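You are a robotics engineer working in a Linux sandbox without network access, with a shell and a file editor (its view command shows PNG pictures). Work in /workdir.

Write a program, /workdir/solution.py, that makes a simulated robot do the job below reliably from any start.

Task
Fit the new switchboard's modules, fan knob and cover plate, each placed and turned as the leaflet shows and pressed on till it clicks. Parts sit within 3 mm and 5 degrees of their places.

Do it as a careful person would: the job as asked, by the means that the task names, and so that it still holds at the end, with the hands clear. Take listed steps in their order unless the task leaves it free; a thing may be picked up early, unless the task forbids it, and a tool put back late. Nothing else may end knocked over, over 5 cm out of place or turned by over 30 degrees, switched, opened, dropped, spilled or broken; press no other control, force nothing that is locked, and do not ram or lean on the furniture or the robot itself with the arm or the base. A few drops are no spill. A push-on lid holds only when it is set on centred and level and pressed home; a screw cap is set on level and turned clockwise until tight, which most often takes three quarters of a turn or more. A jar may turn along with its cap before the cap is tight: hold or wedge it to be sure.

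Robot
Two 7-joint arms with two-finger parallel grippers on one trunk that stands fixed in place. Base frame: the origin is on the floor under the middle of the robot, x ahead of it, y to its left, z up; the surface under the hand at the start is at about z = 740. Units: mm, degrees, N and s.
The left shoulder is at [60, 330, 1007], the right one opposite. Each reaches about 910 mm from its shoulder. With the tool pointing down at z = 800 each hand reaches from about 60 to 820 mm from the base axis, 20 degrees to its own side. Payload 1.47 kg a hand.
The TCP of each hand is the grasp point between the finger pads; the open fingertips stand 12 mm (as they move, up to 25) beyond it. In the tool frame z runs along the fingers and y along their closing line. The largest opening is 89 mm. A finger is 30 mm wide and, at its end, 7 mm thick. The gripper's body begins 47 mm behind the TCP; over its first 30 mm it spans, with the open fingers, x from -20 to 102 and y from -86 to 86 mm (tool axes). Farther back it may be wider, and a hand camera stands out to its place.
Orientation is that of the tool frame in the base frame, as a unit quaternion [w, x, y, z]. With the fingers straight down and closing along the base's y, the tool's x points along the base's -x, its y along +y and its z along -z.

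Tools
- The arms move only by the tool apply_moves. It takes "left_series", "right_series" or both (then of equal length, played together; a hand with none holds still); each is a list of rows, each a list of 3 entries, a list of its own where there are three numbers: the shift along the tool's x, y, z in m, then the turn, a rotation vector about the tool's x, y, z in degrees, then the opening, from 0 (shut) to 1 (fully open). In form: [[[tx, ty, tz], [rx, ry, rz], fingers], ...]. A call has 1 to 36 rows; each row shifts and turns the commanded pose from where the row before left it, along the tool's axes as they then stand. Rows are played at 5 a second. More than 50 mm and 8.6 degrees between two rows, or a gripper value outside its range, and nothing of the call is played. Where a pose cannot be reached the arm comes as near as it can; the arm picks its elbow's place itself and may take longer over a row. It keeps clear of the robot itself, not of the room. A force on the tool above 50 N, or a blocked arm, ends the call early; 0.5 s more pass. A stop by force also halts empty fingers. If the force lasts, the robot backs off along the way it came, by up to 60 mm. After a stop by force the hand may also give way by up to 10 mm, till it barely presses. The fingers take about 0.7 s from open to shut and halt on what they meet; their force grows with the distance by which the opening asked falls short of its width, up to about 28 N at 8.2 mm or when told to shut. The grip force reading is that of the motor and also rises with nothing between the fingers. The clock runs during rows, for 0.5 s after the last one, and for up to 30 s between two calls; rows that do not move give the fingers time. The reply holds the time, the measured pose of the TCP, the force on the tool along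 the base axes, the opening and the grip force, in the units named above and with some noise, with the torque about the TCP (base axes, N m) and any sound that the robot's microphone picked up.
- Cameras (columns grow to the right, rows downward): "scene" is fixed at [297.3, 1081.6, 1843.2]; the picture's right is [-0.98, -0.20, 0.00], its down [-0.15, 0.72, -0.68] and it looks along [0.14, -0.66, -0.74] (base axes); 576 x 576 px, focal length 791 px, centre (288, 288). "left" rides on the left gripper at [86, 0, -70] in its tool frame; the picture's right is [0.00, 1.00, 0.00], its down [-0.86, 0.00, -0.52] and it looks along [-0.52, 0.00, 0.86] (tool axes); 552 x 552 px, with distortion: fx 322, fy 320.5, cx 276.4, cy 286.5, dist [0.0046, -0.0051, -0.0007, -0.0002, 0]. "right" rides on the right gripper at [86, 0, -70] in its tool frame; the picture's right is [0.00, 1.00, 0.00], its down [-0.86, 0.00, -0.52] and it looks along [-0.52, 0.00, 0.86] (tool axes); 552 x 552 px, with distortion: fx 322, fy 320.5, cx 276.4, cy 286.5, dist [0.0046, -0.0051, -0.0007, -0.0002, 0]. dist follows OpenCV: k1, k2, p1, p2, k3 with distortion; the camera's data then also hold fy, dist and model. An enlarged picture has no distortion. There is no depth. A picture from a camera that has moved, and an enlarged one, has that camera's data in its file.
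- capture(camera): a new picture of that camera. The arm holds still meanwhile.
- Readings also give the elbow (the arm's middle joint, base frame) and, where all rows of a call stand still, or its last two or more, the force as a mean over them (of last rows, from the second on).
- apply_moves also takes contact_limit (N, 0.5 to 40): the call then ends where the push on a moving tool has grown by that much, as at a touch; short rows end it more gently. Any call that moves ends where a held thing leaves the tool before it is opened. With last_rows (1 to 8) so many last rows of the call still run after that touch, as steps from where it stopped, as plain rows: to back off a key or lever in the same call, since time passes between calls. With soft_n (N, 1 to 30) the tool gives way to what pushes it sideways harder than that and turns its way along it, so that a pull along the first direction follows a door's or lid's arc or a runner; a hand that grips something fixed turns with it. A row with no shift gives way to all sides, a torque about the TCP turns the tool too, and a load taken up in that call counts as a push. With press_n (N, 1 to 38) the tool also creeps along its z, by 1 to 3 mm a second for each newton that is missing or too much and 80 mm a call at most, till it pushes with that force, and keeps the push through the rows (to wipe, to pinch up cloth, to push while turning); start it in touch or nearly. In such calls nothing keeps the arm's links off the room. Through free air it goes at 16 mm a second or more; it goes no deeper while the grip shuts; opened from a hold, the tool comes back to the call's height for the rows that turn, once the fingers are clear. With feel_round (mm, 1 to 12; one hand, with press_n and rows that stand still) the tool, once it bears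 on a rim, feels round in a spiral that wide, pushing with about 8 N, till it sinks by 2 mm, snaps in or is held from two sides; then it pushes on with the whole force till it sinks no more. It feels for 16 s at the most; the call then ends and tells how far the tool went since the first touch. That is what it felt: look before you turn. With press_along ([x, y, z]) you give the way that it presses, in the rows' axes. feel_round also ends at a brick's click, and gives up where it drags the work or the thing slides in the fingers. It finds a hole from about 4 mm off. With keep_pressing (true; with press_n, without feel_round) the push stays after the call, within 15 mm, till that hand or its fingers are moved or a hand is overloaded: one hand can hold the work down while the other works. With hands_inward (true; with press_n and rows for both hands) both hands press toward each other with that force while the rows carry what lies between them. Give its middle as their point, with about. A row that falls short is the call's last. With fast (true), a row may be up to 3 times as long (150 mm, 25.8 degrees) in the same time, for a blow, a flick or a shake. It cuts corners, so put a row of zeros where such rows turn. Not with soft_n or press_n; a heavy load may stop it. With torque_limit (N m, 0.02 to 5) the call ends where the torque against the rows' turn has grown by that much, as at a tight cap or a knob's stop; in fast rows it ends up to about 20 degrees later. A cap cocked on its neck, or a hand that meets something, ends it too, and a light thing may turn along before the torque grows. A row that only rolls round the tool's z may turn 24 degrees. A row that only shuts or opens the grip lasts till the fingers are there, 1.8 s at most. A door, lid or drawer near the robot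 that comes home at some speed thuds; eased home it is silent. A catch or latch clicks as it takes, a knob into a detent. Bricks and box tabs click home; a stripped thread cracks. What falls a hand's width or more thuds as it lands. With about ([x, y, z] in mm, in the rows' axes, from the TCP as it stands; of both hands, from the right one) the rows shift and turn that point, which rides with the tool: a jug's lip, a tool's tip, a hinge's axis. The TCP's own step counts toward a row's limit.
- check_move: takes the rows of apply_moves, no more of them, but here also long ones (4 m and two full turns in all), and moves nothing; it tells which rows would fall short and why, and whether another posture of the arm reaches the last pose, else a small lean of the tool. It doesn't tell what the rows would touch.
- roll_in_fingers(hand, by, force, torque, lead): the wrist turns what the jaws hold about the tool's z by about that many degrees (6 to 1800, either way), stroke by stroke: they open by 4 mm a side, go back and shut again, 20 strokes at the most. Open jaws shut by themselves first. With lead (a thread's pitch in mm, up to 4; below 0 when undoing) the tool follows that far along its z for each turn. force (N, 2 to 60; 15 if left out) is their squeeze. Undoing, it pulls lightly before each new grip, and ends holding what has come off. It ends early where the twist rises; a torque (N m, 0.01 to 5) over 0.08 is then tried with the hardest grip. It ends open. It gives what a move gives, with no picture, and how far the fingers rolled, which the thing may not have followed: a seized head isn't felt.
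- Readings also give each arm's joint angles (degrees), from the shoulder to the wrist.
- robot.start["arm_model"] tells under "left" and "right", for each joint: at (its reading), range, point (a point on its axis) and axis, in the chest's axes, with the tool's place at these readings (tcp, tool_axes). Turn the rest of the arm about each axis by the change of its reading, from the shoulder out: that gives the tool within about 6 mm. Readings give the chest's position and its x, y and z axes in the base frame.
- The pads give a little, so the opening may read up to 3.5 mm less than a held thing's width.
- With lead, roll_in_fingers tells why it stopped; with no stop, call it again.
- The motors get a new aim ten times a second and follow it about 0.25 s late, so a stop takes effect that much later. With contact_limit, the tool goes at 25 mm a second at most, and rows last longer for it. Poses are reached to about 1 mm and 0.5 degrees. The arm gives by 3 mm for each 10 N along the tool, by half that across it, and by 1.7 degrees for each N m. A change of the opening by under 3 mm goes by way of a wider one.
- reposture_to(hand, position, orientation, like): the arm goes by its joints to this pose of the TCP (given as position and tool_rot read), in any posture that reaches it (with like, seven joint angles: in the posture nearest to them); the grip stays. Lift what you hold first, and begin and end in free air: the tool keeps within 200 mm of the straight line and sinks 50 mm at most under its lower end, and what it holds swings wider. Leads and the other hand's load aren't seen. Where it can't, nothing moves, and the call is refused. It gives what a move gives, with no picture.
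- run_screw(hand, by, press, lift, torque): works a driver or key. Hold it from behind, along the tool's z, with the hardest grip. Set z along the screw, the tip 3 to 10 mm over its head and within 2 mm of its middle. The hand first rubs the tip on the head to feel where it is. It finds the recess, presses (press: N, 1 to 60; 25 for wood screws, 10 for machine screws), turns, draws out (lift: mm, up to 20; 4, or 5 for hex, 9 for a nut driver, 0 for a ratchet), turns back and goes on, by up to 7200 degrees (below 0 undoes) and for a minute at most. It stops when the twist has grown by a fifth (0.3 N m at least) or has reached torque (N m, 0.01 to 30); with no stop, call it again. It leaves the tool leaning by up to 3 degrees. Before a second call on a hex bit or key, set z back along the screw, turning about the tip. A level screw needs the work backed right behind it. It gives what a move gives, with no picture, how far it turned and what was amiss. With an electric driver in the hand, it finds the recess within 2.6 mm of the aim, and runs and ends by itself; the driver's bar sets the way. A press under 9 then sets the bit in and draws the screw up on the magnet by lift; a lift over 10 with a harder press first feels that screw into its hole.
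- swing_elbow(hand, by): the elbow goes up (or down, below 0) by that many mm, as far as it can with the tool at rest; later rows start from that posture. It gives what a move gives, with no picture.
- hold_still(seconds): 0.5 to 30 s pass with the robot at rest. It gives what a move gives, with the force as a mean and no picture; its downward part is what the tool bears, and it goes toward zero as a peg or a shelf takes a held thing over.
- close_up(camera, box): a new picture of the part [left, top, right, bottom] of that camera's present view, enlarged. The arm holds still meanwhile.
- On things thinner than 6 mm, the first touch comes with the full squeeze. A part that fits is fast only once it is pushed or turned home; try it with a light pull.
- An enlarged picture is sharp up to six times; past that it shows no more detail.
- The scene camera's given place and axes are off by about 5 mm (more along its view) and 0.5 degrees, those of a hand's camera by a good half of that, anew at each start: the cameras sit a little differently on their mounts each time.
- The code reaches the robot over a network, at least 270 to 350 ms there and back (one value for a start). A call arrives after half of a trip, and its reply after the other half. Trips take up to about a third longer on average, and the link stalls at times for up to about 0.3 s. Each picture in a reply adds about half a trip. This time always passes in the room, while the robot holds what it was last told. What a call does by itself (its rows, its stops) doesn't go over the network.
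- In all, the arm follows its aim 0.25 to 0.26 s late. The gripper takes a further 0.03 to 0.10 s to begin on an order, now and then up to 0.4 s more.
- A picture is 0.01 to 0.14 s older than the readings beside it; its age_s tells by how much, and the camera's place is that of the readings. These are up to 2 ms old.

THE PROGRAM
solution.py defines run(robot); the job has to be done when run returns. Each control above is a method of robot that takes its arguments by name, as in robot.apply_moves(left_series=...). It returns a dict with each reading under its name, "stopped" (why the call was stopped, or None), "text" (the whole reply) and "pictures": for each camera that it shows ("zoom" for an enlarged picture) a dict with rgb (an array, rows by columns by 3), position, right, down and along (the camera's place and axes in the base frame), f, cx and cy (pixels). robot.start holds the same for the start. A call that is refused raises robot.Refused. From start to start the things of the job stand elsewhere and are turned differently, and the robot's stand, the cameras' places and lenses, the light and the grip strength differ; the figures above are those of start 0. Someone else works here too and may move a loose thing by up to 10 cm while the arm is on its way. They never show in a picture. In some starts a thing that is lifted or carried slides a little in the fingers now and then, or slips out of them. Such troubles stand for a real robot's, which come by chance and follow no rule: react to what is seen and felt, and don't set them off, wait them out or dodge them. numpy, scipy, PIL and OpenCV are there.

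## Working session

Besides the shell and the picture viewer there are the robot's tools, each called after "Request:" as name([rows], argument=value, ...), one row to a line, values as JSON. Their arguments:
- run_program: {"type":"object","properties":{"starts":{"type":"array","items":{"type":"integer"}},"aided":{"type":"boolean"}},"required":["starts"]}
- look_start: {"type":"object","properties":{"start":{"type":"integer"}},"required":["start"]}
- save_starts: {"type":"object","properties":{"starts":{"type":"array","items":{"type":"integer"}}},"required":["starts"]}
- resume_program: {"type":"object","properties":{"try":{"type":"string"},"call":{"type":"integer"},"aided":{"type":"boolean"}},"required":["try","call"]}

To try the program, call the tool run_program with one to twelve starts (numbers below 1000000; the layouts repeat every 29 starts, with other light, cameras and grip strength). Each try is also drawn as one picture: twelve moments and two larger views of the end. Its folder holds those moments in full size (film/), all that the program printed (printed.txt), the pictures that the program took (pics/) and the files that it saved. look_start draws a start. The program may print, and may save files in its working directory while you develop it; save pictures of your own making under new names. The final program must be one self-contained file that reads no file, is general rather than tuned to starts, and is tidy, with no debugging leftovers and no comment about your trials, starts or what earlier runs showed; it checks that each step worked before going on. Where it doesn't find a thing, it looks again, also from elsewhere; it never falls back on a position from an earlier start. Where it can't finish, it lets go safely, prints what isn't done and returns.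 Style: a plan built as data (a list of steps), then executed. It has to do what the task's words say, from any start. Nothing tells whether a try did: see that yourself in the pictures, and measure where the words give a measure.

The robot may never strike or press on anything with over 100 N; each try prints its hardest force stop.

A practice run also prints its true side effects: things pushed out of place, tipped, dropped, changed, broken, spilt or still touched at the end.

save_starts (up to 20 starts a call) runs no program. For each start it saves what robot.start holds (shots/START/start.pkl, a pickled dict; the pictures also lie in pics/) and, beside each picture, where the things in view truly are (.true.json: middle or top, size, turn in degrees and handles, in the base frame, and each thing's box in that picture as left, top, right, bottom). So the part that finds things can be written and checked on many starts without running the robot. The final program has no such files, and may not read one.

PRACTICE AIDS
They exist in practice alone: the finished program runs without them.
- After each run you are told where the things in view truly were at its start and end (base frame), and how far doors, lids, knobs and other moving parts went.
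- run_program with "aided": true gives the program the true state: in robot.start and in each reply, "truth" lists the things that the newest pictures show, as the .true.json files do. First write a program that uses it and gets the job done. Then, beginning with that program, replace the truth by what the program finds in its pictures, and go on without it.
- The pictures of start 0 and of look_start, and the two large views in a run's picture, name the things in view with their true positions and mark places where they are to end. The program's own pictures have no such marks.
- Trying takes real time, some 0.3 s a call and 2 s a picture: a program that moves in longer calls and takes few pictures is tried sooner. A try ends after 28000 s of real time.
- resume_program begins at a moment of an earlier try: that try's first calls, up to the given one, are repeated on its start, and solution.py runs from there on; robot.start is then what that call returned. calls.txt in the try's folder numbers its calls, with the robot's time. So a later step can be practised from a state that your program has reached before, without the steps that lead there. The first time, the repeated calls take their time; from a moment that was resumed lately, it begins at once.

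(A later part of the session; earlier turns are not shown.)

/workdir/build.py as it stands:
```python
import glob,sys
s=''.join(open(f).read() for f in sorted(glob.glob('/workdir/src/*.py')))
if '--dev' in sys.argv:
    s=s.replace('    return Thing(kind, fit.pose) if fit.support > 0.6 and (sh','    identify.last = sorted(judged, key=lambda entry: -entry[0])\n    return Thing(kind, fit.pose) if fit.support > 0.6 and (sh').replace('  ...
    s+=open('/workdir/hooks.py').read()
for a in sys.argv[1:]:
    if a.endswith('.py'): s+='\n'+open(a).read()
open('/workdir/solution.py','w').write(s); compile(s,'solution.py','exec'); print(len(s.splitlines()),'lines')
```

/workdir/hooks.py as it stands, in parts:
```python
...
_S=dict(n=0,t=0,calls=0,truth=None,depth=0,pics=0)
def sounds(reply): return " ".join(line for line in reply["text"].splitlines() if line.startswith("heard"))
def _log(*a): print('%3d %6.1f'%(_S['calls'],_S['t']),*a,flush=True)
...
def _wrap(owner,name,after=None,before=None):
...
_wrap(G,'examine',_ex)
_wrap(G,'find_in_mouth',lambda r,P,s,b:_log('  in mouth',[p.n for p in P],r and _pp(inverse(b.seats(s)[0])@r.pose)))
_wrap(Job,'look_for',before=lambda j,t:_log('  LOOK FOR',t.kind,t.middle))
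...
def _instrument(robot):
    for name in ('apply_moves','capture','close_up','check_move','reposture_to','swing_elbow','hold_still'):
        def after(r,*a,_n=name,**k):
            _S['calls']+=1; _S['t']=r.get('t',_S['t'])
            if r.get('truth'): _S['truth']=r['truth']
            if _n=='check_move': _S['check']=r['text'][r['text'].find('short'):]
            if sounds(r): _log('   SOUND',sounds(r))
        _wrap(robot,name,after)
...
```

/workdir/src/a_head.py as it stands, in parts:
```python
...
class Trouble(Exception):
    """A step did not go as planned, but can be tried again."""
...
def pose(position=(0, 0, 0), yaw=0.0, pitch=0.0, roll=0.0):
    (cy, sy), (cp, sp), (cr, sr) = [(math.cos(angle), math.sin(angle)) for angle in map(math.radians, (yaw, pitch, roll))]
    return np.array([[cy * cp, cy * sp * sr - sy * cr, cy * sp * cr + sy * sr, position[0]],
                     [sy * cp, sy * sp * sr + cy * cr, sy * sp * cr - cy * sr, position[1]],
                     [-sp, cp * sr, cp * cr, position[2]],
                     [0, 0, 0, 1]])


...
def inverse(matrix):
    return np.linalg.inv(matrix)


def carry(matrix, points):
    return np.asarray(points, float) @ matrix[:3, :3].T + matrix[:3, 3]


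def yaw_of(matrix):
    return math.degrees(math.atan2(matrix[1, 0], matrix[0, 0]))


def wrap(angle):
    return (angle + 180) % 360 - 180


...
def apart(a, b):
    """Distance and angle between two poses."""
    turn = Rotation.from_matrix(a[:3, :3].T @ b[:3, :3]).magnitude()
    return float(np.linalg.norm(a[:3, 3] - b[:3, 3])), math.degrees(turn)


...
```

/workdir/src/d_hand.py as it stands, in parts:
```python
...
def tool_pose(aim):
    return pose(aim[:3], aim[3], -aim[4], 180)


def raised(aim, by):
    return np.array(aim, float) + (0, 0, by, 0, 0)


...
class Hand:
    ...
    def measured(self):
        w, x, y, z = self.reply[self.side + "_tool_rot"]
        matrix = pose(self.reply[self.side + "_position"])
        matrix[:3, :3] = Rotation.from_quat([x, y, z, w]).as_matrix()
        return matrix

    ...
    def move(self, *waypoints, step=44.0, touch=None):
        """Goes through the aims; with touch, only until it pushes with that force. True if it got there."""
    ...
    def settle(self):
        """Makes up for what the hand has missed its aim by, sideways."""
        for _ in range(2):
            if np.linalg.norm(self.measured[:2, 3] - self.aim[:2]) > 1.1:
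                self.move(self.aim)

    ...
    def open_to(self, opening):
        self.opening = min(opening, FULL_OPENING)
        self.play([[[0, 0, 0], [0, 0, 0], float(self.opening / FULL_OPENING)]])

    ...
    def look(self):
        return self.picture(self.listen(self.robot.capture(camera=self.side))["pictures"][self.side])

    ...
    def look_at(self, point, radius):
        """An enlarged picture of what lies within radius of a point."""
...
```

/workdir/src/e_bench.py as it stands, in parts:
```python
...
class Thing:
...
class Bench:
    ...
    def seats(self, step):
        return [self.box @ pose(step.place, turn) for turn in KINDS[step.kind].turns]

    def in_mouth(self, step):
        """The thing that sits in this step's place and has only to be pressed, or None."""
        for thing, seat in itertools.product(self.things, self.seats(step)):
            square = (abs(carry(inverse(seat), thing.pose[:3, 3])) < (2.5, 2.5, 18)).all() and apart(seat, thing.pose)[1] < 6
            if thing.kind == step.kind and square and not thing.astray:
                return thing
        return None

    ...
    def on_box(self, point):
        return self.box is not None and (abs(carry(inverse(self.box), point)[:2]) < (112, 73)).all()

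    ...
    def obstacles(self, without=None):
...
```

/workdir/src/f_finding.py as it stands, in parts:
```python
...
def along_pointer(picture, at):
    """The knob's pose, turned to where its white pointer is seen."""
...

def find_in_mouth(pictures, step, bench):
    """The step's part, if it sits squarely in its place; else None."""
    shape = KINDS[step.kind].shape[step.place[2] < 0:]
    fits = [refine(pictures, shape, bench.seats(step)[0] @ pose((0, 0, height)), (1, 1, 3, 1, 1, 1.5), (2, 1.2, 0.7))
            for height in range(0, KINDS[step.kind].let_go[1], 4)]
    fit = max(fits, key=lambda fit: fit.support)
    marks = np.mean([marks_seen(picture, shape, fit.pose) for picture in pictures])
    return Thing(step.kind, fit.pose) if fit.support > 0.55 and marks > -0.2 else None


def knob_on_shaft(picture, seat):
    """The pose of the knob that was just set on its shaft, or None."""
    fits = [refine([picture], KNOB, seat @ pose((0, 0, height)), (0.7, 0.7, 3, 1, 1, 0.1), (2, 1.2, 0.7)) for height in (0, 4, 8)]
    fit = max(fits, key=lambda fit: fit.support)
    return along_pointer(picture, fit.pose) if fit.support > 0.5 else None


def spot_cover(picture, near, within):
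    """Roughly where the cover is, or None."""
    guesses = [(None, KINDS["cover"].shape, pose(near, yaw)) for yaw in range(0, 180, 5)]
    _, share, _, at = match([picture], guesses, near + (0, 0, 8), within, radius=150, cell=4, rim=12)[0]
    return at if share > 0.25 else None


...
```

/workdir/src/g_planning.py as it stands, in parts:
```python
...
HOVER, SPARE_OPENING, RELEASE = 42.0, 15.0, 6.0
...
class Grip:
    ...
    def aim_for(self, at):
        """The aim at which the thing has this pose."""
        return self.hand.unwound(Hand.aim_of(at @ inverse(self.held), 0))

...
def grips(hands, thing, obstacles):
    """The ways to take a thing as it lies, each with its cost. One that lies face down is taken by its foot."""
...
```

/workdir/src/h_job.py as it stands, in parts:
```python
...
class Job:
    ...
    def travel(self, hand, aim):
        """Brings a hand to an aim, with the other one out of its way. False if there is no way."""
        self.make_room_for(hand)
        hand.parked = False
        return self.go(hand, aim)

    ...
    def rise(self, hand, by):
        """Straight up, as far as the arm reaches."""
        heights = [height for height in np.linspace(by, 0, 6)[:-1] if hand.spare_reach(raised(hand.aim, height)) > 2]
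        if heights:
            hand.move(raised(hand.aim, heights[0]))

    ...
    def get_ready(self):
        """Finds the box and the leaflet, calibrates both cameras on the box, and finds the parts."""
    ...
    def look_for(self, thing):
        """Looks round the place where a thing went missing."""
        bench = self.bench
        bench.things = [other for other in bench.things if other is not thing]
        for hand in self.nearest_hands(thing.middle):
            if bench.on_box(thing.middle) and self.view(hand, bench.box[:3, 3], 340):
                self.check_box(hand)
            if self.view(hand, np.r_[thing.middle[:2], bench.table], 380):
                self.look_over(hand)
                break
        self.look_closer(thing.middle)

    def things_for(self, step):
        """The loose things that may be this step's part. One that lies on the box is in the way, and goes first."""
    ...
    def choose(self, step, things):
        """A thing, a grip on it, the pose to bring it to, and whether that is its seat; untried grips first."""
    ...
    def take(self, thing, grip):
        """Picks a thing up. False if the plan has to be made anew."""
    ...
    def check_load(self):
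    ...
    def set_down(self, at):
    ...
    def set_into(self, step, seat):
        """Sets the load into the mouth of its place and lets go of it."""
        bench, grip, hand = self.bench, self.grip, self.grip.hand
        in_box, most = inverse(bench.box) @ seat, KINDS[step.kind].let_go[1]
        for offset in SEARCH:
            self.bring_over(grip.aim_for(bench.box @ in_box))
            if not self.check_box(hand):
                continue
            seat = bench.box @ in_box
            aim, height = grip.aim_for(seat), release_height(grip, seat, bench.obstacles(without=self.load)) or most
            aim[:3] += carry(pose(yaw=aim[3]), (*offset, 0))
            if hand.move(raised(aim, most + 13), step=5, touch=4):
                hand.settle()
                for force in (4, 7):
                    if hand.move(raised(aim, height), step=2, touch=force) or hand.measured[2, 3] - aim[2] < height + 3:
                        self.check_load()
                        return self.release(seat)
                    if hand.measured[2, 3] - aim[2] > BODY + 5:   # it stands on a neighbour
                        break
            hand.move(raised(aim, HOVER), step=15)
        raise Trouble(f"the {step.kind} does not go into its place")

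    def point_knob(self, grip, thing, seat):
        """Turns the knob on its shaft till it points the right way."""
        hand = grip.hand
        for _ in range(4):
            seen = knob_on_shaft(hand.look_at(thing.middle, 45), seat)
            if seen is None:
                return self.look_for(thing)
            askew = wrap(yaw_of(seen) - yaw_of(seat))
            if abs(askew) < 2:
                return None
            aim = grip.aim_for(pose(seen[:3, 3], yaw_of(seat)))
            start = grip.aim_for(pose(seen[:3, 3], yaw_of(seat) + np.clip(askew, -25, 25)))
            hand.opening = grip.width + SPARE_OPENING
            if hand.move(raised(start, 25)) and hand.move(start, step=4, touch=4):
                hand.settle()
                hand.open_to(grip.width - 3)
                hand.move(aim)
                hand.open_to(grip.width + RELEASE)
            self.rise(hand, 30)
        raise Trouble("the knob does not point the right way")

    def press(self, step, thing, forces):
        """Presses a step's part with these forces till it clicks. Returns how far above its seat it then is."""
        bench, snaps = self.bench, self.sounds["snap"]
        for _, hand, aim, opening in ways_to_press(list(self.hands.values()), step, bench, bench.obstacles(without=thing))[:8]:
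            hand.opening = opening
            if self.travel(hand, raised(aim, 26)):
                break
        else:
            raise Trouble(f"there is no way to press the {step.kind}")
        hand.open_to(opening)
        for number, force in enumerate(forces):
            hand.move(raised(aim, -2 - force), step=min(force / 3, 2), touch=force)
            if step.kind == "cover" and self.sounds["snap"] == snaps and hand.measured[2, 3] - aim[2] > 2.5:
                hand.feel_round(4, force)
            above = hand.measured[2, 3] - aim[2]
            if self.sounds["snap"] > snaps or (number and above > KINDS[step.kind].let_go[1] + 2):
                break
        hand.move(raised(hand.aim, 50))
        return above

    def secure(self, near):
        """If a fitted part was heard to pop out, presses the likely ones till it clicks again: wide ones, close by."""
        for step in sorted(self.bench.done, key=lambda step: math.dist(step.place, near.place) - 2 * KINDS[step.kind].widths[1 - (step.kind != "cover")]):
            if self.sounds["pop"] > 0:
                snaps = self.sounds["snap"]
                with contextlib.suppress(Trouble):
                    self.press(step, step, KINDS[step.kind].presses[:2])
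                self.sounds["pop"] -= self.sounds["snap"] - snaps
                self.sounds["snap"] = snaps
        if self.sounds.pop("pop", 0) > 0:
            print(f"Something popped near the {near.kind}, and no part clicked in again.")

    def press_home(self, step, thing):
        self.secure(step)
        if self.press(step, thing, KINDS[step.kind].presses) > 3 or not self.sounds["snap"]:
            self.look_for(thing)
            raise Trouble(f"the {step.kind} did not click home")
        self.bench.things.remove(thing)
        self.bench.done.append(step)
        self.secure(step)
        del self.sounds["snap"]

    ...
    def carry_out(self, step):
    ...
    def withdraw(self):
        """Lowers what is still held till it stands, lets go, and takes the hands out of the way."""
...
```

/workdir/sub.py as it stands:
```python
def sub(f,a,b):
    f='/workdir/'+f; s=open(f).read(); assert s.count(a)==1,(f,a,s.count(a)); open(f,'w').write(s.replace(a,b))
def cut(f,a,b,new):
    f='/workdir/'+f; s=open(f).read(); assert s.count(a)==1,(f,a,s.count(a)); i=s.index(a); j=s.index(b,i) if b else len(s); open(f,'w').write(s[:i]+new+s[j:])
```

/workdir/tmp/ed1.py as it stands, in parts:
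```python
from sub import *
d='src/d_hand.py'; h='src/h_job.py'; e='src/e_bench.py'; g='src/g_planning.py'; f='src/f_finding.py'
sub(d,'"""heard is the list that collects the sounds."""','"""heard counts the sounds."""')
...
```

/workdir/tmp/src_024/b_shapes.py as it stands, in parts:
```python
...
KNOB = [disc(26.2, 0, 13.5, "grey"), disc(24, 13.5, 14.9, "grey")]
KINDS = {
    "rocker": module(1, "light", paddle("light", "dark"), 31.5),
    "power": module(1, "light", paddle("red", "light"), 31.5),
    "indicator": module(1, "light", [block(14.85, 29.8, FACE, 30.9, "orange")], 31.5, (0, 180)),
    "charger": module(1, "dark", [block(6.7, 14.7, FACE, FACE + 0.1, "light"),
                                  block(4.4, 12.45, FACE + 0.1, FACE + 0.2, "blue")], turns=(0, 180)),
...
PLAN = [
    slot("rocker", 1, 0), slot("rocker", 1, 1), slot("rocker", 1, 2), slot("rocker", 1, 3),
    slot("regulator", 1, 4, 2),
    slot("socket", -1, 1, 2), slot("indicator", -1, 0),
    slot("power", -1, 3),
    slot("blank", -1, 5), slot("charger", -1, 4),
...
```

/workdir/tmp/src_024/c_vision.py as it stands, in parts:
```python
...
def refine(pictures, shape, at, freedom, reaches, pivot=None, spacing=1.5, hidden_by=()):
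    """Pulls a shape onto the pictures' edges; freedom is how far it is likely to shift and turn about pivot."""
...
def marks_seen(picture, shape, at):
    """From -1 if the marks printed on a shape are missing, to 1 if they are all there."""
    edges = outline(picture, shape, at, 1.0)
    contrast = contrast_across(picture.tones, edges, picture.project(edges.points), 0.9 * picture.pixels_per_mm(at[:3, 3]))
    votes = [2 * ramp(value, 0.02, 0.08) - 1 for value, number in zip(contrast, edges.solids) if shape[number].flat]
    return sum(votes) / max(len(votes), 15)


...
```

```bash
cd /workdir; cat > tmp/ed2.py <<'E'
from sub import *
d='src/d_hand.py'; h='src/h_job.py'; e='src/e_bench.py'; g='src/g_planning.py'; f='src/f_finding.py'
cut(f,'def knob_on_shaft','def spot_cover(','')
cut(f,'def find_in_mouth','def spot_cover(','''def find_in_mouth(pictures, step, bench):
    """The step's part, if it sits squarely in its place; else None."""
    shape, seat = KINDS[step.kind].shape[step.place[2] < 0:], bench.seats(step)[0]
    fits = [refine(pictures, KNOB if step.kind == "knob" else shape, seat @ pose((0, 0, height)), (1, 1, 3, 1, 1, 1.5), (2, 1.2, 0.7))
            for height in range(0, KINDS[step.kind].let_go[1] + 1, 4)]
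    fit = max(fits, key=lambda fit: fit.support)
    at = along_pointer(pictures[0], fit.pose) if step.kind == "knob" else fit.pose
    marks = np.mean([marks_seen(picture, shape, at) for picture in pictures])
    return Thing(step.kind, at) if fit.support > 0.55 and marks > -0.2 else None


''')
sub(e,'''            square = (abs(carry(inverse(seat), thing.pose[:3, 3])) < (2.5, 2.5, 18)).all() and apart(seat, thing.pose)[1] < 6
            if thing.kind == step.kind and square and not thing.astray:
''','''            centred = (abs(carry(inverse(seat), thing.pose[:3, 3])) < (3.5, 3.5, 18)).all()
            square = apart(seat, thing.pose)[1] < 6 or (step.kind == "knob" and thing.pose[2, 2] > 0.99)
            if thing.kind == step.kind and centred and square and not thing.astray:
''')
cut(h,'    def point_knob','    def press(','''    def point_knob(self, step, thing):
        """Turns the knob on its shaft till it points the right way."""
        seat = self.bench.seats(step)[0]
        ways = [(cost + apart(tool_pose(grip.aim_for(seat)), grip.hand.measured)[1] / 15 + 2 * grip.hand.parked, grip)
                for cost, grip in grips(list(self.hands.values()), Thing("knob", seat), self.bench.obstacles())]
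        for _, grip in sorted(ways, key=lambda way: way[0])[:8]:
            hand = grip.hand
            hand.opening = grip.width + SPARE_OPENING
            if not self.travel(hand, raised(grip.aim_for(seat), 36)):
                continue
            seen = find_in_mouth([hand.look_at(thing.middle, 45)], step, self.bench)
            if seen is None:
                self.look_for(thing)
                break
            askew = wrap(yaw_of(seen.pose) - yaw_of(seat))
            if abs(askew) < 2:
                return
            start, end = [grip.aim_for(pose(seen.pose[:3, 3], yaw_of(seat) + turn)) for turn in (np.clip(askew, -25, 25), 0)]
            if hand.move(raised(start, 25)) and hand.move(start, step=4, touch=4):
                hand.settle()
                hand.open_to(grip.width - 3)
                hand.move(end)
                hand.open_to(grip.width + RELEASE)
            self.rise(hand, 30)
        raise Trouble("the knob does not point the right way")

''')
sub(h,'''- 2 * KINDS[step.kind].widths[1 - (step.kind != "cover")]):''','''- 50 * (step.kind in ("socket", "regulator"))):''')
sub(h,'''        self.secure(step)
        if self.press(''','''        if step.kind == "knob" and not self.sounds["snap"]:
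            self.point_knob(step, thing)
        self.secure(step)
        if self.press(''')
sub(h,'''            if bench.on_box(thing.middle) and self.view''','''            if bench.on_box(thing.middle) and thing.kind != "cover" and self.view''')
E
./py tmp/ed2.py; cat >> hooks.py <<'E'
_wrap(Hand,'feel_round',lambda r,h,w,f:_log('   FEEL',h.measured[:3,3],[l for l in h.reply['text'].splitlines() if not l.startswith(('left','right','chest','t:','truth'))][:4]))
_wrap(Job,'press',lambda r,j,s,t,f:_log('   pressed',s.kind,'above %.1f'%r,dict(j.sounds)))
E
sed -i "s/_log('  in mouth',\[p.n for p in P\],r and _pp(inverse(b.seats(s)\[0\])@r.pose))/_log('  in mouth',[p.n for p in P],r and _pp(inverse(b.seats(s)[0])@r.pose),r and _tr(r.kind,r.pose))/" hooks.py
cat > tmp/x6.py <<'E'
import random
def show(h,*names):
    h.look(); _log('   TRUTH',[(t['name'][:5],t['centre'],t['yaw'],t['tilt']) for t in _S['truth'] if any(n in t['name'] for n in names) and t['centre'][2]>765])
def run(robot):
    _instrument(robot)
    try: exp(robot)
    except Exception: traceback.print_exc(file=__import__('sys').stdout)
    print(('.'*99+'\n')*26)
def exp(robot):
    job=Job(robot); job.get_ready(); b=job.bench; rnd=random.Random(int(b.box[0,3]*1000))
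    for k in (0,4,6,8): job.carry_out(PLAN[k])
    def bring(step,err):
        job.tried=[]
        while True:
            thing,grip,at,seat=job.choose(step,job.things_for(step))
            if not job.take(thing,grip): continue
            if seat: grip.held=grip.held@err; job.set_into(step,at); return thing,grip.hand
            job.set_down(at)
    step=PLAN[10]; tw=rnd.choice([-14,14,-6,6]); _log('TWIST',tw); thing,hand=bring(step,pose(yaw=tw))
    box=b.box.copy()
    for k in range(3):
        try: job.point_knob(step,thing)
        except Trouble as e: _log('TROUBLE',e)
        show(hand,'knob','regul','grid')
        old=b.seats; tw=rnd.choice([-10,10,-4,4]); _log('TWIST',tw)
        if k<2:
            b.seats=lambda s:[m@pose(yaw=tw) for m in old(s)]
            try: job.point_knob(step,thing)
            except Trouble as e: _log('TROUBLE',e)
            b.seats=old
    job.carry_out(step); show(hand,'knob','regul','grid')
    job.press(step,step,(12,16)); _log('HARD PRESS',dict(job.sounds)); job.secure(step); _log('SECURED',dict(job.sounds)); show(hand,'knob','regul','grid')
    step=PLAN[11]; e=rnd.choice([(2.5,0,0),(0,1.8,0),(-2.5,1.5,0),(3.2,-2.4,0),(0,0,1.6),(1.5,-1.5,-1)]); _log('OFFSET',e)
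    thing,hand=bring(step,pose((e[0],e[1],0),e[2])); show(hand,'cover','grid')
    job.carry_out(step); show(hand,'cover','grid')
    job.withdraw()
E
python3 build.py --dev tmp/x6.py
```

```text
1810 lines
```

Request:
run_program(starts=[1,2,5,9,13,21], aided=true)

```text
start 1: the program ran to its end; ended at 537 s after 291 calls; force stops 0; side effects: none; picture: runs/026_start1/film.png
truly, at the start (base frame, mm): grid box middle [696.0, 124.0, 767.0], turned -91.0 degrees; rocker module middle [856.0, -196.0, 756.0], turned -111.0 degrees; rocker module middle [772.0, -122.0, 760.0], turned 98.0 degrees; rocker module middle [676.0, -408.0, 756.0], turned -113.0 degrees; rocker module middle [534.0, 124.0, 756.0], turned 86.0 degrees; regulator module middle [820.0, -389.0, 760.0], turned 107.0 degrees; indicator module middle [593.0, -165.0, 760.0], turned 81.0 degrees; socket module middle [743.0, -240.0, 759.0], turned -120.0 degrees; power module middle [683.0, -109.0, 760.0], turned 179.0 degrees; charger module middle [498.0, -160.0, 755.0], turned 1.0 degrees; blank module middle [495.0, 12.0, 755.0], turned -76.0 degrees; fan knob middle [473.0, -71.0, 747.0], turned 121.0 degrees; cover plate middle [611.0, 429.0, 756.0], turned 33.0 degrees; module tray middle [665.0, -190.0, 745.0], turned -90.0 degrees
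truly, at the end (base frame, mm): grid box middle [696.0, 124.0, 767.0], turned -91.0 degrees; rocker module middle [856.0, -196.0, 756.0], turned -111.0 degrees; rocker module middle [772.0, -122.0, 760.0], turned 98.0 degrees; rocker module middle [676.0, -408.0, 756.0], turned -113.0 degrees; rocker module middle [731.0, 180.0, 790.0], turned -90.0 degrees; regulator module middle [730.0, 79.0, 794.0], turned -91.0 degrees; indicator module middle [662.0, 181.0, 790.0], turned 89.0 degrees; socket module middle [743.0, -240.0, 759.0], turned -120.0 degrees; power module middle [683.0, -109.0, 760.0], turned 179.0 degrees; charger module middle [498.0, -160.0, 755.0], turned 1.0 degrees; blank module middle [661.0, 68.0, 789.0], turned -90.0 degrees; fan knob middle [730.0, 79.0, 811.0], turned -93.0 degrees; cover plate middle [696.0, 124.0, 798.0], turned -91.0 degrees; cover tray middle [651.0, 449.0, 746.0], turned -82.0 degrees
..................................................................................................
...................................................................................................
...................................................................................................
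...................................................................................................
...................................................................................................
...................................................................................................
...................................................................................................
...................................................................................................
...................................................................................................
...................................................................................................
...................................................................................................
...................................................................................................
...................................................................................................
...................................................................................................
...................................................................................................
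...................................................................................................
...................................................................................................
...................................................................................................
...................................................................................................
...................................................................................................
...................................................................................................
...................................................................................................
...................................................................................................
...................................................................................................
...................................................................................................

start 2: the program ran to its end; ended at 486 s after 290 calls; force stops 0; side effects: none; picture: runs/026_start2/film.png
truly, at the start (base frame, mm): grid box middle [683.0, 54.0, 767.0], turned -89.0 degrees; rocker module middle [771.0, -259.0, 760.0], turned -155.0 degrees; rocker module middle [629.0, -428.0, 756.0], turned -176.0 degrees; rocker module middle [566.0, -197.0, 760.0], turned 33.0 degrees; rocker module middle [698.0, -141.0, 760.0], turned -19.0 degrees; regulator module middle [841.0, -260.0, 760.0], turned 133.0 degrees; indicator module middle [600.0, -338.0, 760.0], turned 65.0 degrees; socket module middle [723.0, -428.0, 755.0], turned -108.0 degrees; power module middle [527.0, -44.0, 756.0], turned 81.0 degrees; charger module middle [822.0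, -197.0, 755.0], turned 91.0 degrees; blank module middle [484.0, -238.0, 755.0], turned 67.0 degrees; fan knob middle [480.0, -111.0, 747.0], turned -93.0 degrees; cover plate middle [626.0, 370.0, 756.0], turned -168.0 degrees; module tray middle [665.0, -240.0, 745.0], turned -90.0 degrees
truly, at the end (base frame, mm): grid box middle [683.0, 54.0, 767.0], turned -89.0 degrees; rocker module middle [771.0, -259.0, 760.0], turned -155.0 degrees; rocker module middle [629.0, -428.0, 756.0], turned -176.0 degrees; rocker module middle [566.0, -197.0, 760.0], turned 33.0 degrees; rocker module middle [716.0, 111.0, 790.0], turned -89.0 degrees; regulator module middle [719.0, 10.0, 794.0], turned -89.0 degrees; indicator module middle [648.0, 109.0, 790.0], turned 91.0 degrees; socket module middle [723.0, -428.0, 755.0], turned -108.0 degrees; power module middle [527.0, -44.0, 756.0], turned 81.0 degrees; charger module middle [822.0, -197.0, 755.0], turned 91.0 degrees; blank module middle [651.0, -3.0, 789.0], turned 91.0 degrees; fan knob middle [719.0, 10.0, 811.0], turned -90.0 degrees; cover plate middle [683.0, 54.0, 798.0], turned 91.0 degrees; cover tray middle [686.0, 392.0, 746.0], turned -89.0 degrees
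..................................................................................................
...................................................................................................
...................................................................................................
...................................................................................................
...................................................................................................
...................................................................................................
...................................................................................................
...................................................................................................
...................................................................................................
...................................................................................................
...................................................................................................
...................................................................................................
...................................................................................................
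...................................................................................................
...................................................................................................
...................................................................................................
...................................................................................................
...................................................................................................
...................................................................................................
...................................................................................................
...................................................................................................
...................................................................................................
...................................................................................................
...................................................................................................
...................................................................................................

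start 5: the program ran to its end; ended at 580 s after 323 calls; force stops 0; side effects: none; picture: runs/026_start5/film.png
truly, at the start (base frame, mm): grid box middle [631.0, 125.0, 767.0], turned -91.0 degrees; rocker module middle [532.0, -214.0, 760.0], turned -47.0 degrees; rocker module middle [574.0, -127.0, 760.0], turned 29.0 degrees; rocker module middle [565.0, -382.0, 756.0], turned -87.0 degrees; rocker module middle [668.0, -139.0, 760.0], turned -72.0 degrees; regulator module middle [790.0, -189.0, 760.0], turned 60.0 degrees; indicator module middle [436.0, -265.0, 756.0], turned -14.0 degrees; socket module middle [675.0, -384.0, 755.0], turned 150.0 degrees; power module middle [468.0, 106.0, 756.0], turned -19.0 degrees; charger module middle [437.0, -199.0, 755.0], turned -117.0 degrees; blank module middle [472.0, -47.0, 755.0], turned 125.0 degrees; fan knob middle [453.0, -374.0, 747.0], turned -100.0 degrees; cover plate middle [626.0, 494.0, 756.0], turned -66.0 degrees; module tray middle [615.0, -190.0, 745.0], turned -90.0 degrees
truly, at the end (base frame, mm): grid box middle [631.0, 125.0, 767.0], turned -91.0 degrees; rocker module middle [532.0, -214.0, 760.0], turned -47.0 degrees; rocker module middle [667.0, 180.0, 790.0], turned -91.0 degrees; rocker module middle [565.0, -382.0, 756.0], turned -87.0 degrees; rocker module middle [668.0, -139.0, 760.0], turned -72.0 degrees; regulator module middle [665.0, 79.0, 794.0], turned -91.0 degrees; indicator module middle [598.0, 181.0, 790.0], turned -91.0 degrees; socket module middle [675.0, -384.0, 755.0], turned 150.0 degrees; power module middle [468.0, 106.0, 756.0], turned -19.0 degrees; charger module middle [437.0, -199.0, 755.0], turned -117.0 degrees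; blank module middle [596.0, 69.0, 789.0], turned 89.0 degrees; fan knob middle [665.0, 79.0, 811.0], turned -92.0 degrees; cover plate middle [631.0, 125.0, 798.0], turned -91.0 degrees; cover tray middle [623.0, 449.0, 746.0], turned -83.0 degrees
truly, parts that move: pink mailer right inner wall turns from 90 (shut) to 0 (open) degrees: 0 at the start, 0 to 0 on the way, 0 at the end
..................................................................................................
...................................................................................................
...................................................................................................
...................................................................................................
...................................................................................................
...................................................................................................
...................................................................................................
...................................................................................................
...................................................................................................
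...................................................................................................
...................................................................................................
...................................................................................................
...................................................................................................
...................................................................................................
...................................................................................................
...................................................................................................
...................................................................................................
...................................................................................................
...................................................................................................
...................................................................................................
...................................................................................................
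...................................................................................................
...................................................................................................
...................................................................................................
...................................................................................................

start 9: the program ran to its end; ended at 478 s after 271 calls; force stops 0; side effects: none; picture: runs/026_start9/film.png
truly, at the start (base frame, mm): grid box middle [615.0, -42.0, 767.0], turned -91.0 degrees; rocker module middle [539.0, -422.0, 760.0], turned 120.0 degrees; rocker module middle [622.0, -313.0, 760.0], turned 50.0 degrees; rocker module middle [651.0, -556.0, 756.0], turned 30.0 degrees; rocker module middle [745.0, -528.0, 756.0], turned -174.0 degrees; regulator module middle [812.0, -325.0, 760.0], turned -73.0 degrees; indicator module middle [548.0, -507.0, 756.0], turned -143.0 degrees; socket module middle [543.0, -304.0, 759.0], turned -71.0 degrees; power module middle [445.0, -213.0, 756.0], turned -61.0 degrees; charger module middle [437.0, -110.0, 755.0], turned -46.0 degrees; blank module middle [705.0, -395.0, 759.0], turned -174.0 degrees; fan knob middle [430.0, -313.0, 747.0], turned 154.0 degrees; cover plate middle [544.0, 313.0, 756.0], turned -4.0 degrees; module tray middle [615.0, -340.0, 745.0], turned -90.0 degrees
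truly, at the end (base frame, mm): grid box middle [615.0, -42.0, 767.0], turned -91.0 degrees; rocker module middle [650.0, 14.0, 790.0], turned -91.0 degrees; rocker module middle [622.0, -313.0, 760.0], turned 50.0 degrees; rocker module middle [651.0, -556.0, 756.0], turned 30.0 degrees; rocker module middle [745.0, -528.0, 756.0], turned -174.0 degrees; regulator module middle [649.0, -87.0, 794.0], turned -91.0 degrees; indicator module middle [581.0, 15.0, 790.0], turned -91.0 degrees; socket module middle [543.0, -304.0, 759.0], turned -71.0 degrees; power module middle [445.0, -213.0, 756.0], turned -61.0 degrees; charger module middle [437.0, -110.0, 755.0], turned -46.0 degrees; blank module middle [580.0, -97.0, 789.0], turned -91.0 degrees; fan knob middle [649.0, -87.0, 811.0], turned -91.0 degrees; cover plate middle [615.0, -42.0, 798.0], turned -91.0 degrees; module tray middle [615.0, -340.0, 745.0], turned -90.0 degrees; cover tray middle [618.0, 278.0, 746.0], turned -98.0 degrees
..................................................................................................
...................................................................................................
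...................................................................................................
...................................................................................................
...................................................................................................
...................................................................................................
...................................................................................................
...................................................................................................
...................................................................................................
...................................................................................................
...................................................................................................
...................................................................................................
...................................................................................................
...................................................................................................
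...................................................................................................
...................................................................................................
...................................................................................................
...................................................................................................
...................................................................................................
...................................................................................................
...................................................................................................
...................................................................................................
...................................................................................................
...................................................................................................
...................................................................................................

start 13: the program ran to its end; ended at 522 s after 296 calls; force stops 0; side effects: none; picture: runs/026_start13/film.png
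truly, at the start (base frame, mm): grid box middle [693.0, 14.0, 767.0], turned -88.0 degrees; rocker module middle [509.0, -124.0, 756.0], turned -117.0 degrees; rocker module middle [612.0, -479.0, 756.0], turned 19.0 degrees; rocker module middle [482.0, -285.0, 756.0], turned 53.0 degrees; rocker module middle [724.0, -379.0, 760.0], turned 35.0 degrees; regulator module middle [688.0, -210.0, 764.0], turned -82.0 degrees; indicator module middle [835.0, -341.0, 756.0], turned 112.0 degrees; socket module middle [595.0, -318.0, 759.0], turned 154.0 degrees; power module middle [528.0, -28.0, 756.0], turned 20.0 degrees; charger module middle [733.0, -317.0, 759.0], turned 0.0 degrees; blank module middle [500.0, -438.0, 755.0], turned -146.0 degrees; fan knob middle [842.0, -255.0, 747.0], turned 45.0 degrees; cover plate middle [597.0, 355.0, 756.0], turned -173.0 degrees; module tray middle [665.0, -290.0, 745.0], turned -90.0 degrees; cover tray middle [625.0, 328.0, 746.0], turned -91.0 degrees
truly, at the end (base frame, mm): grid box middle [693.0, 14.0, 767.0], turned -88.0 degrees; rocker module middle [725.0, 71.0, 790.0], turned -88.0 degrees; rocker module middle [612.0, -479.0, 756.0], turned 19.0 degrees; rocker module middle [482.0, -285.0, 756.0], turned 53.0 degrees; rocker module middle [724.0, -379.0, 760.0], turned 35.0 degrees; regulator module middle [729.0, -30.0, 794.0], turned -88.0 degrees; indicator module middle [656.0, 69.0, 790.0], turned 92.0 degrees; socket module middle [595.0, -318.0, 759.0], turned 154.0 degrees; power module middle [528.0, -28.0, 756.0], turned 20.0 degrees; charger module middle [733.0, -317.0, 759.0], turned 0.0 degrees; blank module middle [661.0, -44.0, 789.0], turned -88.0 degrees; fan knob middle [729.0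, -30.0, 811.0], turned -88.0 degrees; cover plate middle [693.0, 14.0, 798.0], turned 92.0 degrees; cover tray middle [625.0, 328.0, 746.0], turned -91.0 degrees; module tray middle [665.0, -290.0, 745.0], turned -90.0 degrees
..................................................................................................
...................................................................................................
...................................................................................................
...................................................................................................
...................................................................................................
...................................................................................................
...................................................................................................
...................................................................................................
...................................................................................................
...................................................................................................
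...................................................................................................
...................................................................................................
...................................................................................................
...................................................................................................
...................................................................................................
...................................................................................................
...................................................................................................
...................................................................................................
...................................................................................................
...................................................................................................
...................................................................................................
...................................................................................................
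...................................................................................................
...................................................................................................
...................................................................................................

start 21: the program ran to its end; ended at 614 s after 338 calls; force stops 0; side effects: none; picture: runs/026_start21/film.png
truly, at the start (base frame, mm): grid box middle [693.0, 12.0, 767.0], turned -90.0 degrees; rocker module middle [472.0, 23.0, 756.0], turned -155.0 degrees; rocker module middle [643.0, -449.0, 756.0], turned 53.0 degrees; rocker module middle [484.0, -142.0, 756.0], turned 29.0 degrees; rocker module middle [703.0, -289.0, 760.0], turned -69.0 degrees; regulator module middle [552.0, -478.0, 760.0], turned -15.0 degrees; indicator module middle [469.0, -239.0, 756.0], turned -156.0 degrees; socket module middle [845.0, -251.0, 755.0], turned 123.0 degrees; power module middle [607.0, -327.0, 760.0], turned 104.0 degrees; charger module middle [600.0, -233.0, 759.0], turned -21.0 degrees; blank module middle [552.0, -311.0, 759.0], turned 162.0 degrees; fan knob middle [781.0, -354.0, 751.0], turned 106.0 degrees; cover plate middle [647.0, 393.0, 756.0], turned 177.0 degrees; module tray middle [665.0, -290.0, 745.0], turned -90.0 degrees
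truly, at the end (base frame, mm): grid box middle [693.0, 12.0, 767.0], turned -90.0 degrees; rocker module middle [728.0, 68.0, 790.0], turned -90.0 degrees; rocker module middle [643.0, -449.0, 756.0], turned 53.0 degrees; rocker module middle [484.0, -142.0, 756.0], turned 29.0 degrees; rocker module middle [703.0, -289.0, 760.0], turned -69.0 degrees; regulator module middle [727.0, -34.0, 794.0], turned -90.0 degrees; indicator module middle [659.0, 68.0, 790.0], turned 90.0 degrees; socket module middle [845.0, -251.0, 755.0], turned 123.0 degrees; power module middle [607.0, -327.0, 760.0], turned 104.0 degrees; charger module middle [600.0, -233.0, 759.0], turned -21.0 degrees; blank module middle [659.0, -44.0, 789.0], turned -90.0 degrees; fan knob middle [727.0, -34.0, 811.0], turned -91.0 degrees; cover plate middle [693.0, 12.0, 798.0], turned 90.0 degrees; cover tray middle [636.0, 365.0, 746.0], turned -77.0 degrees; module tray middle [665.0, -290.0, 745.0], turned -90.0 degrees
..................................................................................................
...................................................................................................
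...................................................................................................
...................................................................................................
...................................................................................................
...................................................................................................
...................................................................................................
...................................................................................................
...................................................................................................
...................................................................................................
...................................................................................................
...................................................................................................
...................................................................................................
...................................................................................................
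...................................................................................................
...................................................................................................
...................................................................................................
...................................................................................................
...................................................................................................
...................................................................................................
...................................................................................................
...................................................................................................
...................................................................................................
...................................................................................................
...................................................................................................
```

```bash
cd /workdir; for s in 1 2 5 9 13 21; do echo == $s; ./lg 026_start$s 0 9999 260 | sed -n '/TWIST/,$p' | grep -E "TWIST|mouth|SOUND|TROUB|HARD|SECUR|OFFSET|FEEL|pressed|Trying|Error|cover'" | sed -e "s/'//g" -e 's/\.0\b//g' | cut -c1-230; done
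```

```text
== 1
166 330.4 TWIST -6
183 358.8 in mouth [41] [0. 0.1 3.4] y7.8 t0 | err [-0.1 0.8 0.2] y0.1 tilt0
192 372.5 in mouth [42] [-0.2 0. 3.5] y0.6 t0 | err [-0.3 -0. 0.3] y-0.1 tilt0
193 372.5 TWIST 10
196 375.7 in mouth [44] [-0.2 0.1 3.3] y-9.5 t0 | err [-0.2 0.1 0.1] y-0.2 tilt0
205 388.1 in mouth [45] [-0.1 0.1 3.5] y0.2 t0 | err [0.8 -0.1 0.4] y-0.4 tilt0
208 390.6 in mouth [46] [-0.2 -0. 3.8] y10.3 t0 | err [0.7 -0. 0.6] y-0.4 tilt0
217 402.6 in mouth [47] [-0.1 -0.1 3.7] y0.5 t0 | err [0.7 1. 0.5] y0.9 tilt0
218 402.6 TWIST -10
221 406 in mouth [49] [-0.1 0. 3.7] y9.9 t0 | err [0.7 0.9 0.6] y0.2 tilt0
230 417.4 in mouth [50] [-0.3 -0.2 3.4] y-1.4 t0 | err [0.5 1.1 0.2] y-0.1 tilt0
233 419.9 in mouth [51] [-0.1 -0. 3.6] y-10.9 t0 | err [0.7 1. 0.4] y0.5 tilt0
242 431.8 in mouth [52] [-0.3 0. 3.2] y-1.8 t0 | err [-0.3 0.1 0.1] y0.5 tilt0
243 431.8 TWIST 10
246 434.8 in mouth [54] [-0.2 0. 3.3] y-2 t0 | err [-0.3 0.1 0.2] y0.4 tilt0
250 444.8 SOUND heard: snap
251 446.8 pressed knob above 1.9 {snap: 1}
256 454.7 SOUND heard: pop
258 458.5 pressed knob above 1.7 {pop: 1}
258 458.5 HARD PRESS {pop: 1}
262 465.1 SOUND heard: snap
263 466.3 pressed regulator above 1.9 {pop: 1, snap: 1}
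263 466.3 SECURED {snap: 0}
264 466.3 OFFSET (-2.5, 1.5, 0)
280 493.1 TRUTH [(grid , [696, 124, 767], -91, 0), (cover, [694, 122, 808], -91, 0)]
285 517.8 FEEL [694.6 123.8 833.1] [the left tool went since the first touch: [-1.5, -0.2, 0]]
287 530.5 SOUND heard: snap
287 530.5 FEEL [690.6 129.9 826.5] [the left tool went since the first touch: [-5, 6.3, -6.5], heard: snap, stopped in row 3 (left hand): it sank and bears again, or is held from two sides; the commanded pose is now the measured o
288 531.7 pressed cover above 0.4 {snap: 1}
289 531.7 TRUTH [(grid , [696, 124, 767], -91, 0), (cover, [696, 124, 798], -91, 0)]
== 2
157 292.7 TWIST -6
177 322.8 in mouth [38] [0.1 0.3 3. ] y4.7 t0 | err [0.1 0.7 0. ] y0.1 tilt0
186 333 in mouth [39] [0. 0.3 3.2] y0.3 t0 | err [0.1 -0.3 0.2] y0.7 tilt0
187 333 TWIST 4
190 336.2 in mouth [41] [0.2 0.3 3.5] y-3.9 t0.1 | err [0.2 -0.4 0.5] y0.5 tilt0
199 346.5 in mouth [42] [-0.3 -0. 3.2] y-0.2 t0 | err [-0.2 0.1 0.2] y0.2 tilt0
202 348.8 in mouth [43] [-0.2 0. 3.4] y3.9 t0 | err [-0.1 -0.1 0.4] y0.3 tilt0
213 362.7 in mouth [44] [-0.2 0.1 3.2] y-0.1 t0 | err [-0.1 -0.1 0.2] y0.3 tilt0
214 362.7 TWIST -10
217 365.8 in mouth [46] [-0.4 -0.2 2.9] y9.6 t0.1 | err [-0.3 0.1 -0.1] y-0 tilt0
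226 376.7 in mouth [47] [0. 0.2 3.6] y-0.4 t0 | err [-0. -0.3 0.6] y0 tilt0
229 379.1 in mouth [48] [-0. 0.1 3.4] y-10.2 t0 | err [-0. -0.2 0.4] y0.2 tilt0
238 390.1 in mouth [49] [0.3 -0.1 1.5] y-0.9 t0.1 | err [-0.2 -0.6 -1.5] y0.5 tilt0
239 390.1 TWIST 4
242 393.1 in mouth [51] [-0. 0.3 2.8] y-1.1 t0 | err [0.2 -0.2 -0.2] y0.3 tilt0
246 402.8 SOUND heard: snap
247 403.9 pressed knob above 1.7 {snap: 1}
252 412 SOUND heard: pop
254 415.7 pressed knob above 1.6 {pop: 1}
254 415.7 HARD PRESS {pop: 1}
258 423.1 SOUND heard: snap
259 424.4 pressed regulator above 1.4 {pop: 1, snap: 1}
259 424.4 SECURED {snap: 0}
260 424.4 OFFSET (-2.5, 1.5, 0)
280 459.3 TRUTH [(grid , [683, 54, 767], -89, 0), (cover, [682, 51, 807], 91, 0)]
285 476.5 SOUND heard: snap
285 476.5 FEEL [681.3 59.3 826.5] [the left tool went since the first touch: [-3, 6.6, -6.5], heard: snap, stopped in row 3 (left hand): it sank and bears again, or is held from two sides; the commanded pose is now the measured on
286 477.8 pressed cover above 0.2 {snap: 1}
287 477.8 TRUTH [(grid , [683, 54, 767], -89, 0), (cover, [683, 54, 798], 91, 0)]
== 5
186 372.8 TWIST -6
205 406.5 in mouth [48] [-0.2 0. 2.7] y7.3 t0 | err [-0.4 1. 0.2] y0.5 tilt0
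214 417.7 in mouth [49] [-0.2 -0.2 3.4] y1.3 t0 | err [0.3 0.9 0.9] y0.5 tilt0
215 417.7 TWIST 10
218 421.4 in mouth [51] [-0.2 -0.2 3.5] y-8.6 t0 | err [0.3 0.9 1. ] y0.6 tilt0
228 433.6 in mouth [52] [-0.1 0.1 3.3] y0.8 t0 | err [0.6 0.9 0.8] y1 tilt0
231 436.1 in mouth [53] [-0.1 0.1 3.3] y10.4 t0 | err [0.6 0.8 0.8] y0.6 tilt0
240 447.5 in mouth [54] [0.3 0. 1.2] y2.5 t0.1 | err [-0.5 0.4 -1.3] y0.7 tilt0
249 458.9 in mouth [55] [-0.2 -0.1 3.2] y-0.1 t0 | err [0.4 0.9 0.7] y0.1 tilt0
250 458.9 TWIST 10
253 462.6 in mouth [57] [-0.1 0. 3.3] y-10 t0 | err [0.5 0.9 0.8] y0.2 tilt0
262 474 in mouth [58] [0.1 -0.4 1.5] y-0.9 t0.1 | err [0.1 0.6 -1. ] y0.2 tilt0
265 477.2 in mouth [59] [-0.3 -0.4 2.9] y9.3 t0.1 | err [0.1 1.1 0.4] y0.5 tilt0
274 489.9 in mouth [60] [-0.1 0.1 3.2] y-0.1 t0 | err [0.7 0.8 0.7] y1.1 tilt0
275 489.9 TWIST 10
278 493.5 in mouth [62] [-0.2 -0.1 3.3] y-0.3 t0 | err [0.4 0.9 0.8] y0.9 tilt0
282 503.2 SOUND heard: snap
283 504.5 pressed knob above 1.1 {snap: 1}
288 513.5 SOUND heard: pop
290 517.6 pressed knob above 0.8 {pop: 1}
290 517.6 HARD PRESS {pop: 1}
294 526 SOUND heard: snap
295 527.3 pressed regulator above 1.1 {pop: 1, snap: 1}
295 527.3 SECURED {snap: 0}
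296 527.3 OFFSET (2.5, 0, 0)
314 558.8 TRUTH [(grid , [631, 125, 767], -91, 0), (cover, [631, 122, 804], -91, 3)]
319 574 SOUND heard: snap
319 574 FEEL [625.2 129.7 826.6] [the left tool went since the first touch: [-6, 4.5, -6.6], heard: snap, stopped in row 3 (left hand): it sank and bears again, or is held from two sides; the commanded pose is now the measured one
320 575.4 pressed cover above 0.3 {snap: 1}
321 575.4 TRUTH [(grid , [631, 125, 767], -91, 0), (cover, [631, 125, 798], -91, 0)]
== 9
144 289.7 TWIST 14
162 320.4 in mouth [39] [-0.1 -0.2 2.7] y-14 t0 | err [0.4 0.3 -0.4] y0.1 tilt0
171 331.8 in mouth [40] [-0.1 -0.3 2.6] y-0.5 t0 | err [-0.7 0.3 -0.5] y-0.3 tilt0
172 331.8 TWIST 10
175 335.3 in mouth [42] [-0.2 -0.1 2.4] y-10.6 t0 | err [-0.6 0.4 -0.8] y-0.4 tilt0
184 346.3 in mouth [43] [0.2 -0. 1.5] y-1.1 t0 | err [0.6 0. -1.7] y-0.9 tilt0
187 349.1 in mouth [44] [0.1 0. 1.3] y9.8 t0 | err [0.6 0.1 -1.9] y0 tilt0
196 360.2 in mouth [45] [0.2 0.2 1.7] y-0.1 t0 | err [-0.2 0. -1.4] y0.1 tilt0
197 360.2 TWIST -10
200 363.7 in mouth [47] [0.1 0.1 1.5] y9.9 t0 | err [-0.3 0. -1.6] y0.1 tilt0
209 374.7 in mouth [48] [0.2 0.1 2.1] y-0.6 t0 | err [-0.4 -0. -1.1] y-0.4 tilt0
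212 377.6 in mouth [49] [-0.2 0.1 2.6] y-10.5 t0 | err [-0.3 0.4 -0.6] y-0.3 tilt0
221 388.7 in mouth [50] [-0.2 -0. 2.3] y-0.2 t0 | err [-0.4 0.4 -0.9] y-0 tilt0
222 388.7 TWIST 10
225 392 in mouth [52] [0.2 0.1 1.8] y-1.2 t0 | err [-0.3 0. -1.4] y-1.1 tilt0
229 402.3 SOUND heard: snap
230 403.5 pressed knob above 1.7 {snap: 1}
235 411.4 SOUND heard: pop
237 414.9 pressed knob above 1.4 {pop: 1}
237 414.9 HARD PRESS {pop: 1}
241 422.5 SOUND heard: snap
242 423.9 pressed regulator above 1.4 {pop: 1, snap: 1}
242 423.9 SECURED {snap: 0}
243 423.9 OFFSET (0, 0, 1.6)
262 457 TRUTH [(grid , [615, -42, 767], -91, 0), (cover, [614, -43, 807], -92, 0)]
267 471.6 SOUND heard: snap
267 471.6 FEEL [613.1 -38.8 826.6] [the left tool went since the first touch: [-2.2, 2, -9.3], heard: snap, stopped in row 3 (left hand): it sank and bears again, or is held from two sides; the commanded pose is now the measured o
268 472.9 pressed cover above 0.7 {snap: 1}
269 472.9 TRUTH [(grid , [615, -42, 767], -91, 0), (cover, [615, -42, 798], -91, 0)]
== 13
145 285.3 TWIST 6
175 342.6 in mouth [37] [-0.1 0.2 3. ] y-8 t0 | err [0. 0.3 0.2] y0.5 tilt0
184 353.5 in mouth [38] [0.1 0.2 3. ] y-1.8 t0 | err [0.1 0.1 0.2] y-0.3 tilt0
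185 353.5 TWIST 4
188 356.6 in mouth [40] [-0. 0.2 3. ] y-5.2 t0 | err [0.1 0.2 0.2] y0.3 tilt0
197 368.4 in mouth [41] [0.2 0.2 3.1] y0.6 t0 | err [0.1 -0. 0.2] y1.1 tilt0
200 370.8 in mouth [42] [0.2 0.2 3.2] y4.7 t0 | err [0.1 -0. 0.4] y1.2 tilt0
210 382.4 in mouth [43] [0.2 0.2 3.1] y-1.1 t0 | err [0.1 -0. 0.3] y0.5 tilt0
211 382.4 TWIST -10
214 385.2 in mouth [45] [-0. 0.2 3.1] y9.2 t0 | err [0.1 0.2 0.3] y0.7 tilt0
224 398.4 in mouth [46] [0.2 0.2 3.6] y-0.3 t0 | err [0. -0. 0.7] y0.2 tilt0
227 400.6 in mouth [47] [0.1 0.1 3.5] y-10 t0 | err [-0. 0. 0.7] y0.5 tilt0
236 412.3 in mouth [48] [0.2 0.2 3.4] y0.1 t0 | err [0.1 0. 0.6] y0.6 tilt0
237 412.3 TWIST -4
240 415.3 in mouth [50] [0.2 0.2 3.4] y-0 t0 | err [0.1 -0. 0.6] y0.5 tilt0
244 425.5 SOUND heard: snap
245 426.8 pressed knob above 1.4 {snap: 1}
250 435.6 SOUND heard: pop
252 439.3 pressed knob above 1.3 {pop: 1}
252 439.3 HARD PRESS {pop: 1}
256 445.7 SOUND heard: snap
257 446.9 pressed regulator above 1.4 {pop: 1, snap: 1}
257 446.9 SECURED {snap: 0}
258 446.9 OFFSET (0, 1.8, 0)
276 480.5 TRUTH [(grid , [693, 14, 767], -88, 0), (cover, [691, 13, 807], 92, 0)]
281 494.4 SOUND heard: pop, snap
281 494.4 FEEL [694.8 10. 829.6] [the left tool went since the first touch: [2.3, 3.6, -5.8], heard: pop, snap, stopped in row 3 (left hand): it sank and bears again, or is held from two sides; the commanded pose is now the measur
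282 495.6 pressed cover above -0.1 {snap: 1, pop: 1}
288 506.4 pressed cover above 0 {snap: 1, pop: 1}
292 514.6 SOUND heard: snap
293 516 pressed regulator above 0.8 {snap: 2, pop: 1}
294 516 TRUTH [(grid , [693, 14, 767], -88, 0), (cover, [693, 14, 798], 92, 0)]
== 21
178 348.9 TWIST 14
209 410.1 in mouth [44] [0.1 0.1 3.3] y-15.1 t0 | err [0.2 -0.8 0.6] y0.8 tilt0
218 423.1 in mouth [45] [-0.2 0.2 3.1] y0.5 t0 | err [0.3 -0.6 0.5] y1.4 tilt0
219 423.1 TWIST 4
222 426.1 in mouth [47] [-0. 0.2 2.8] y-4.1 t0 | err [0.3 -0.7 0.2] y0.8 tilt0
231 438.2 in mouth [48] [0.1 0.3 2.5] y-0.3 t0 | err [-0.6 0.2 -0.2] y0.5 tilt0
234 440.9 in mouth [49] [0. 0.2 2.8] y3.7 t0 | err [-0.7 0.2 0.1] y0.5 tilt0
243 452.5 in mouth [50] [0.3 0.2 2.9] y-0.1 t0.1 | err [0.3 -0. 0.3] y0.8 tilt0
244 452.5 TWIST -10
247 455.8 in mouth [52] [0.1 0.2 3. ] y10 t0 | err [0.3 0.1 0.3] y0.9 tilt0
257 469.6 in mouth [53] [0.1 0.2 2.9] y3 t0 | err [0.3 0.1 0.2] y-0.1 tilt0
266 482.6 in mouth [54] [0.1 -0.2 1. ] y0.6 t0 | err [-1.1 0.2 -1.6] y0.4 tilt0
269 485.3 in mouth [55] [-0.1 0.3 2.4] y-9 t0 | err [-0.6 0.4 -0.2] y0.8 tilt0
278 496.8 in mouth [56] [0. 0.3 2.4] y0.2 t0 | err [-0.6 0.2 -0.2] y1 tilt0
279 496.8 TWIST -10
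282 500.3 in mouth [58] [-0. 0.3 2.5] y0.1 t0 | err [-0.6 0.3 -0.2] y0.9 tilt0
286 510.5 SOUND heard: snap
287 511.8 pressed knob above 1.1 {snap: 1}
292 521.5 SOUND heard: pop
294 525.4 pressed knob above 1 {pop: 1}
294 525.4 HARD PRESS {pop: 1}
298 532.1 SOUND heard: snap
299 534.2 pressed regulator above 1.1 {pop: 1, snap: 1}
299 534.2 SECURED {snap: 0}
300 534.2 OFFSET (3.2, -2.4, 0)
318 568.2 TRUTH [(grid , [693, 12, 767], -90, 0), (cover, [691, 9, 808], 90, 0)]
323 587.2 SOUND heard: pop, snap
323 587.2 FEEL [689.6 11.1 829.5] [the left tool went since the first touch: [-3.4, 7, -6.6], heard: pop, snap, stopped in row 3 (left hand): it sank and bears again, or is held from two sides; the commanded pose is now the measur
324 588.5 pressed cover above 0.4 {snap: 1, pop: 1}
330 599.2 pressed cover above 0.3 {snap: 1, pop: 1}
334 607.6 SOUND heard: snap
335 608.9 pressed regulator above 1.2 {snap: 2, pop: 1}
336 608.9 TRUTH [(grid , [693, 12, 767], -90, 0), (cover, [693, 12, 798], 90, 0)]
```

```bash
cd /workdir; cat > tmp/ed3.py <<'E'
from sub import *
h='src/h_job.py'
sub(h,'''< height + 3:
                        self.check_load()
''','''< height + 3:
                        if step.kind == "cover":   # it hangs over the modules, which do not guide it yet
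                            hand.settle()
                        self.check_load()
''')
E
./py tmp/ed3.py; python3 build.py --dev
cat > tmp/end.py <<'E'
"""End state of runs from the last truth in the pictures + log summary."""
import re,glob,sys
for f in sorted((g for p in sys.argv[1:] for g in glob.glob('runs/%s_*/printed.txt'%p))):
    L=open(f).read()
    ev=[l for l in L.splitlines() if re.search('Trying again|Stopped|Error|Something popped|heard: .*pop$|FEEL|LOOK FOR|fitted',l)]
    print(f[5:-12],'relays',L.count('RELAY'),re.findall('real.*',L)); 
    for l in ev[:14]: print('    ',re.sub(' +',' ',l)[:130])
E
```

```text
1775 lines
```

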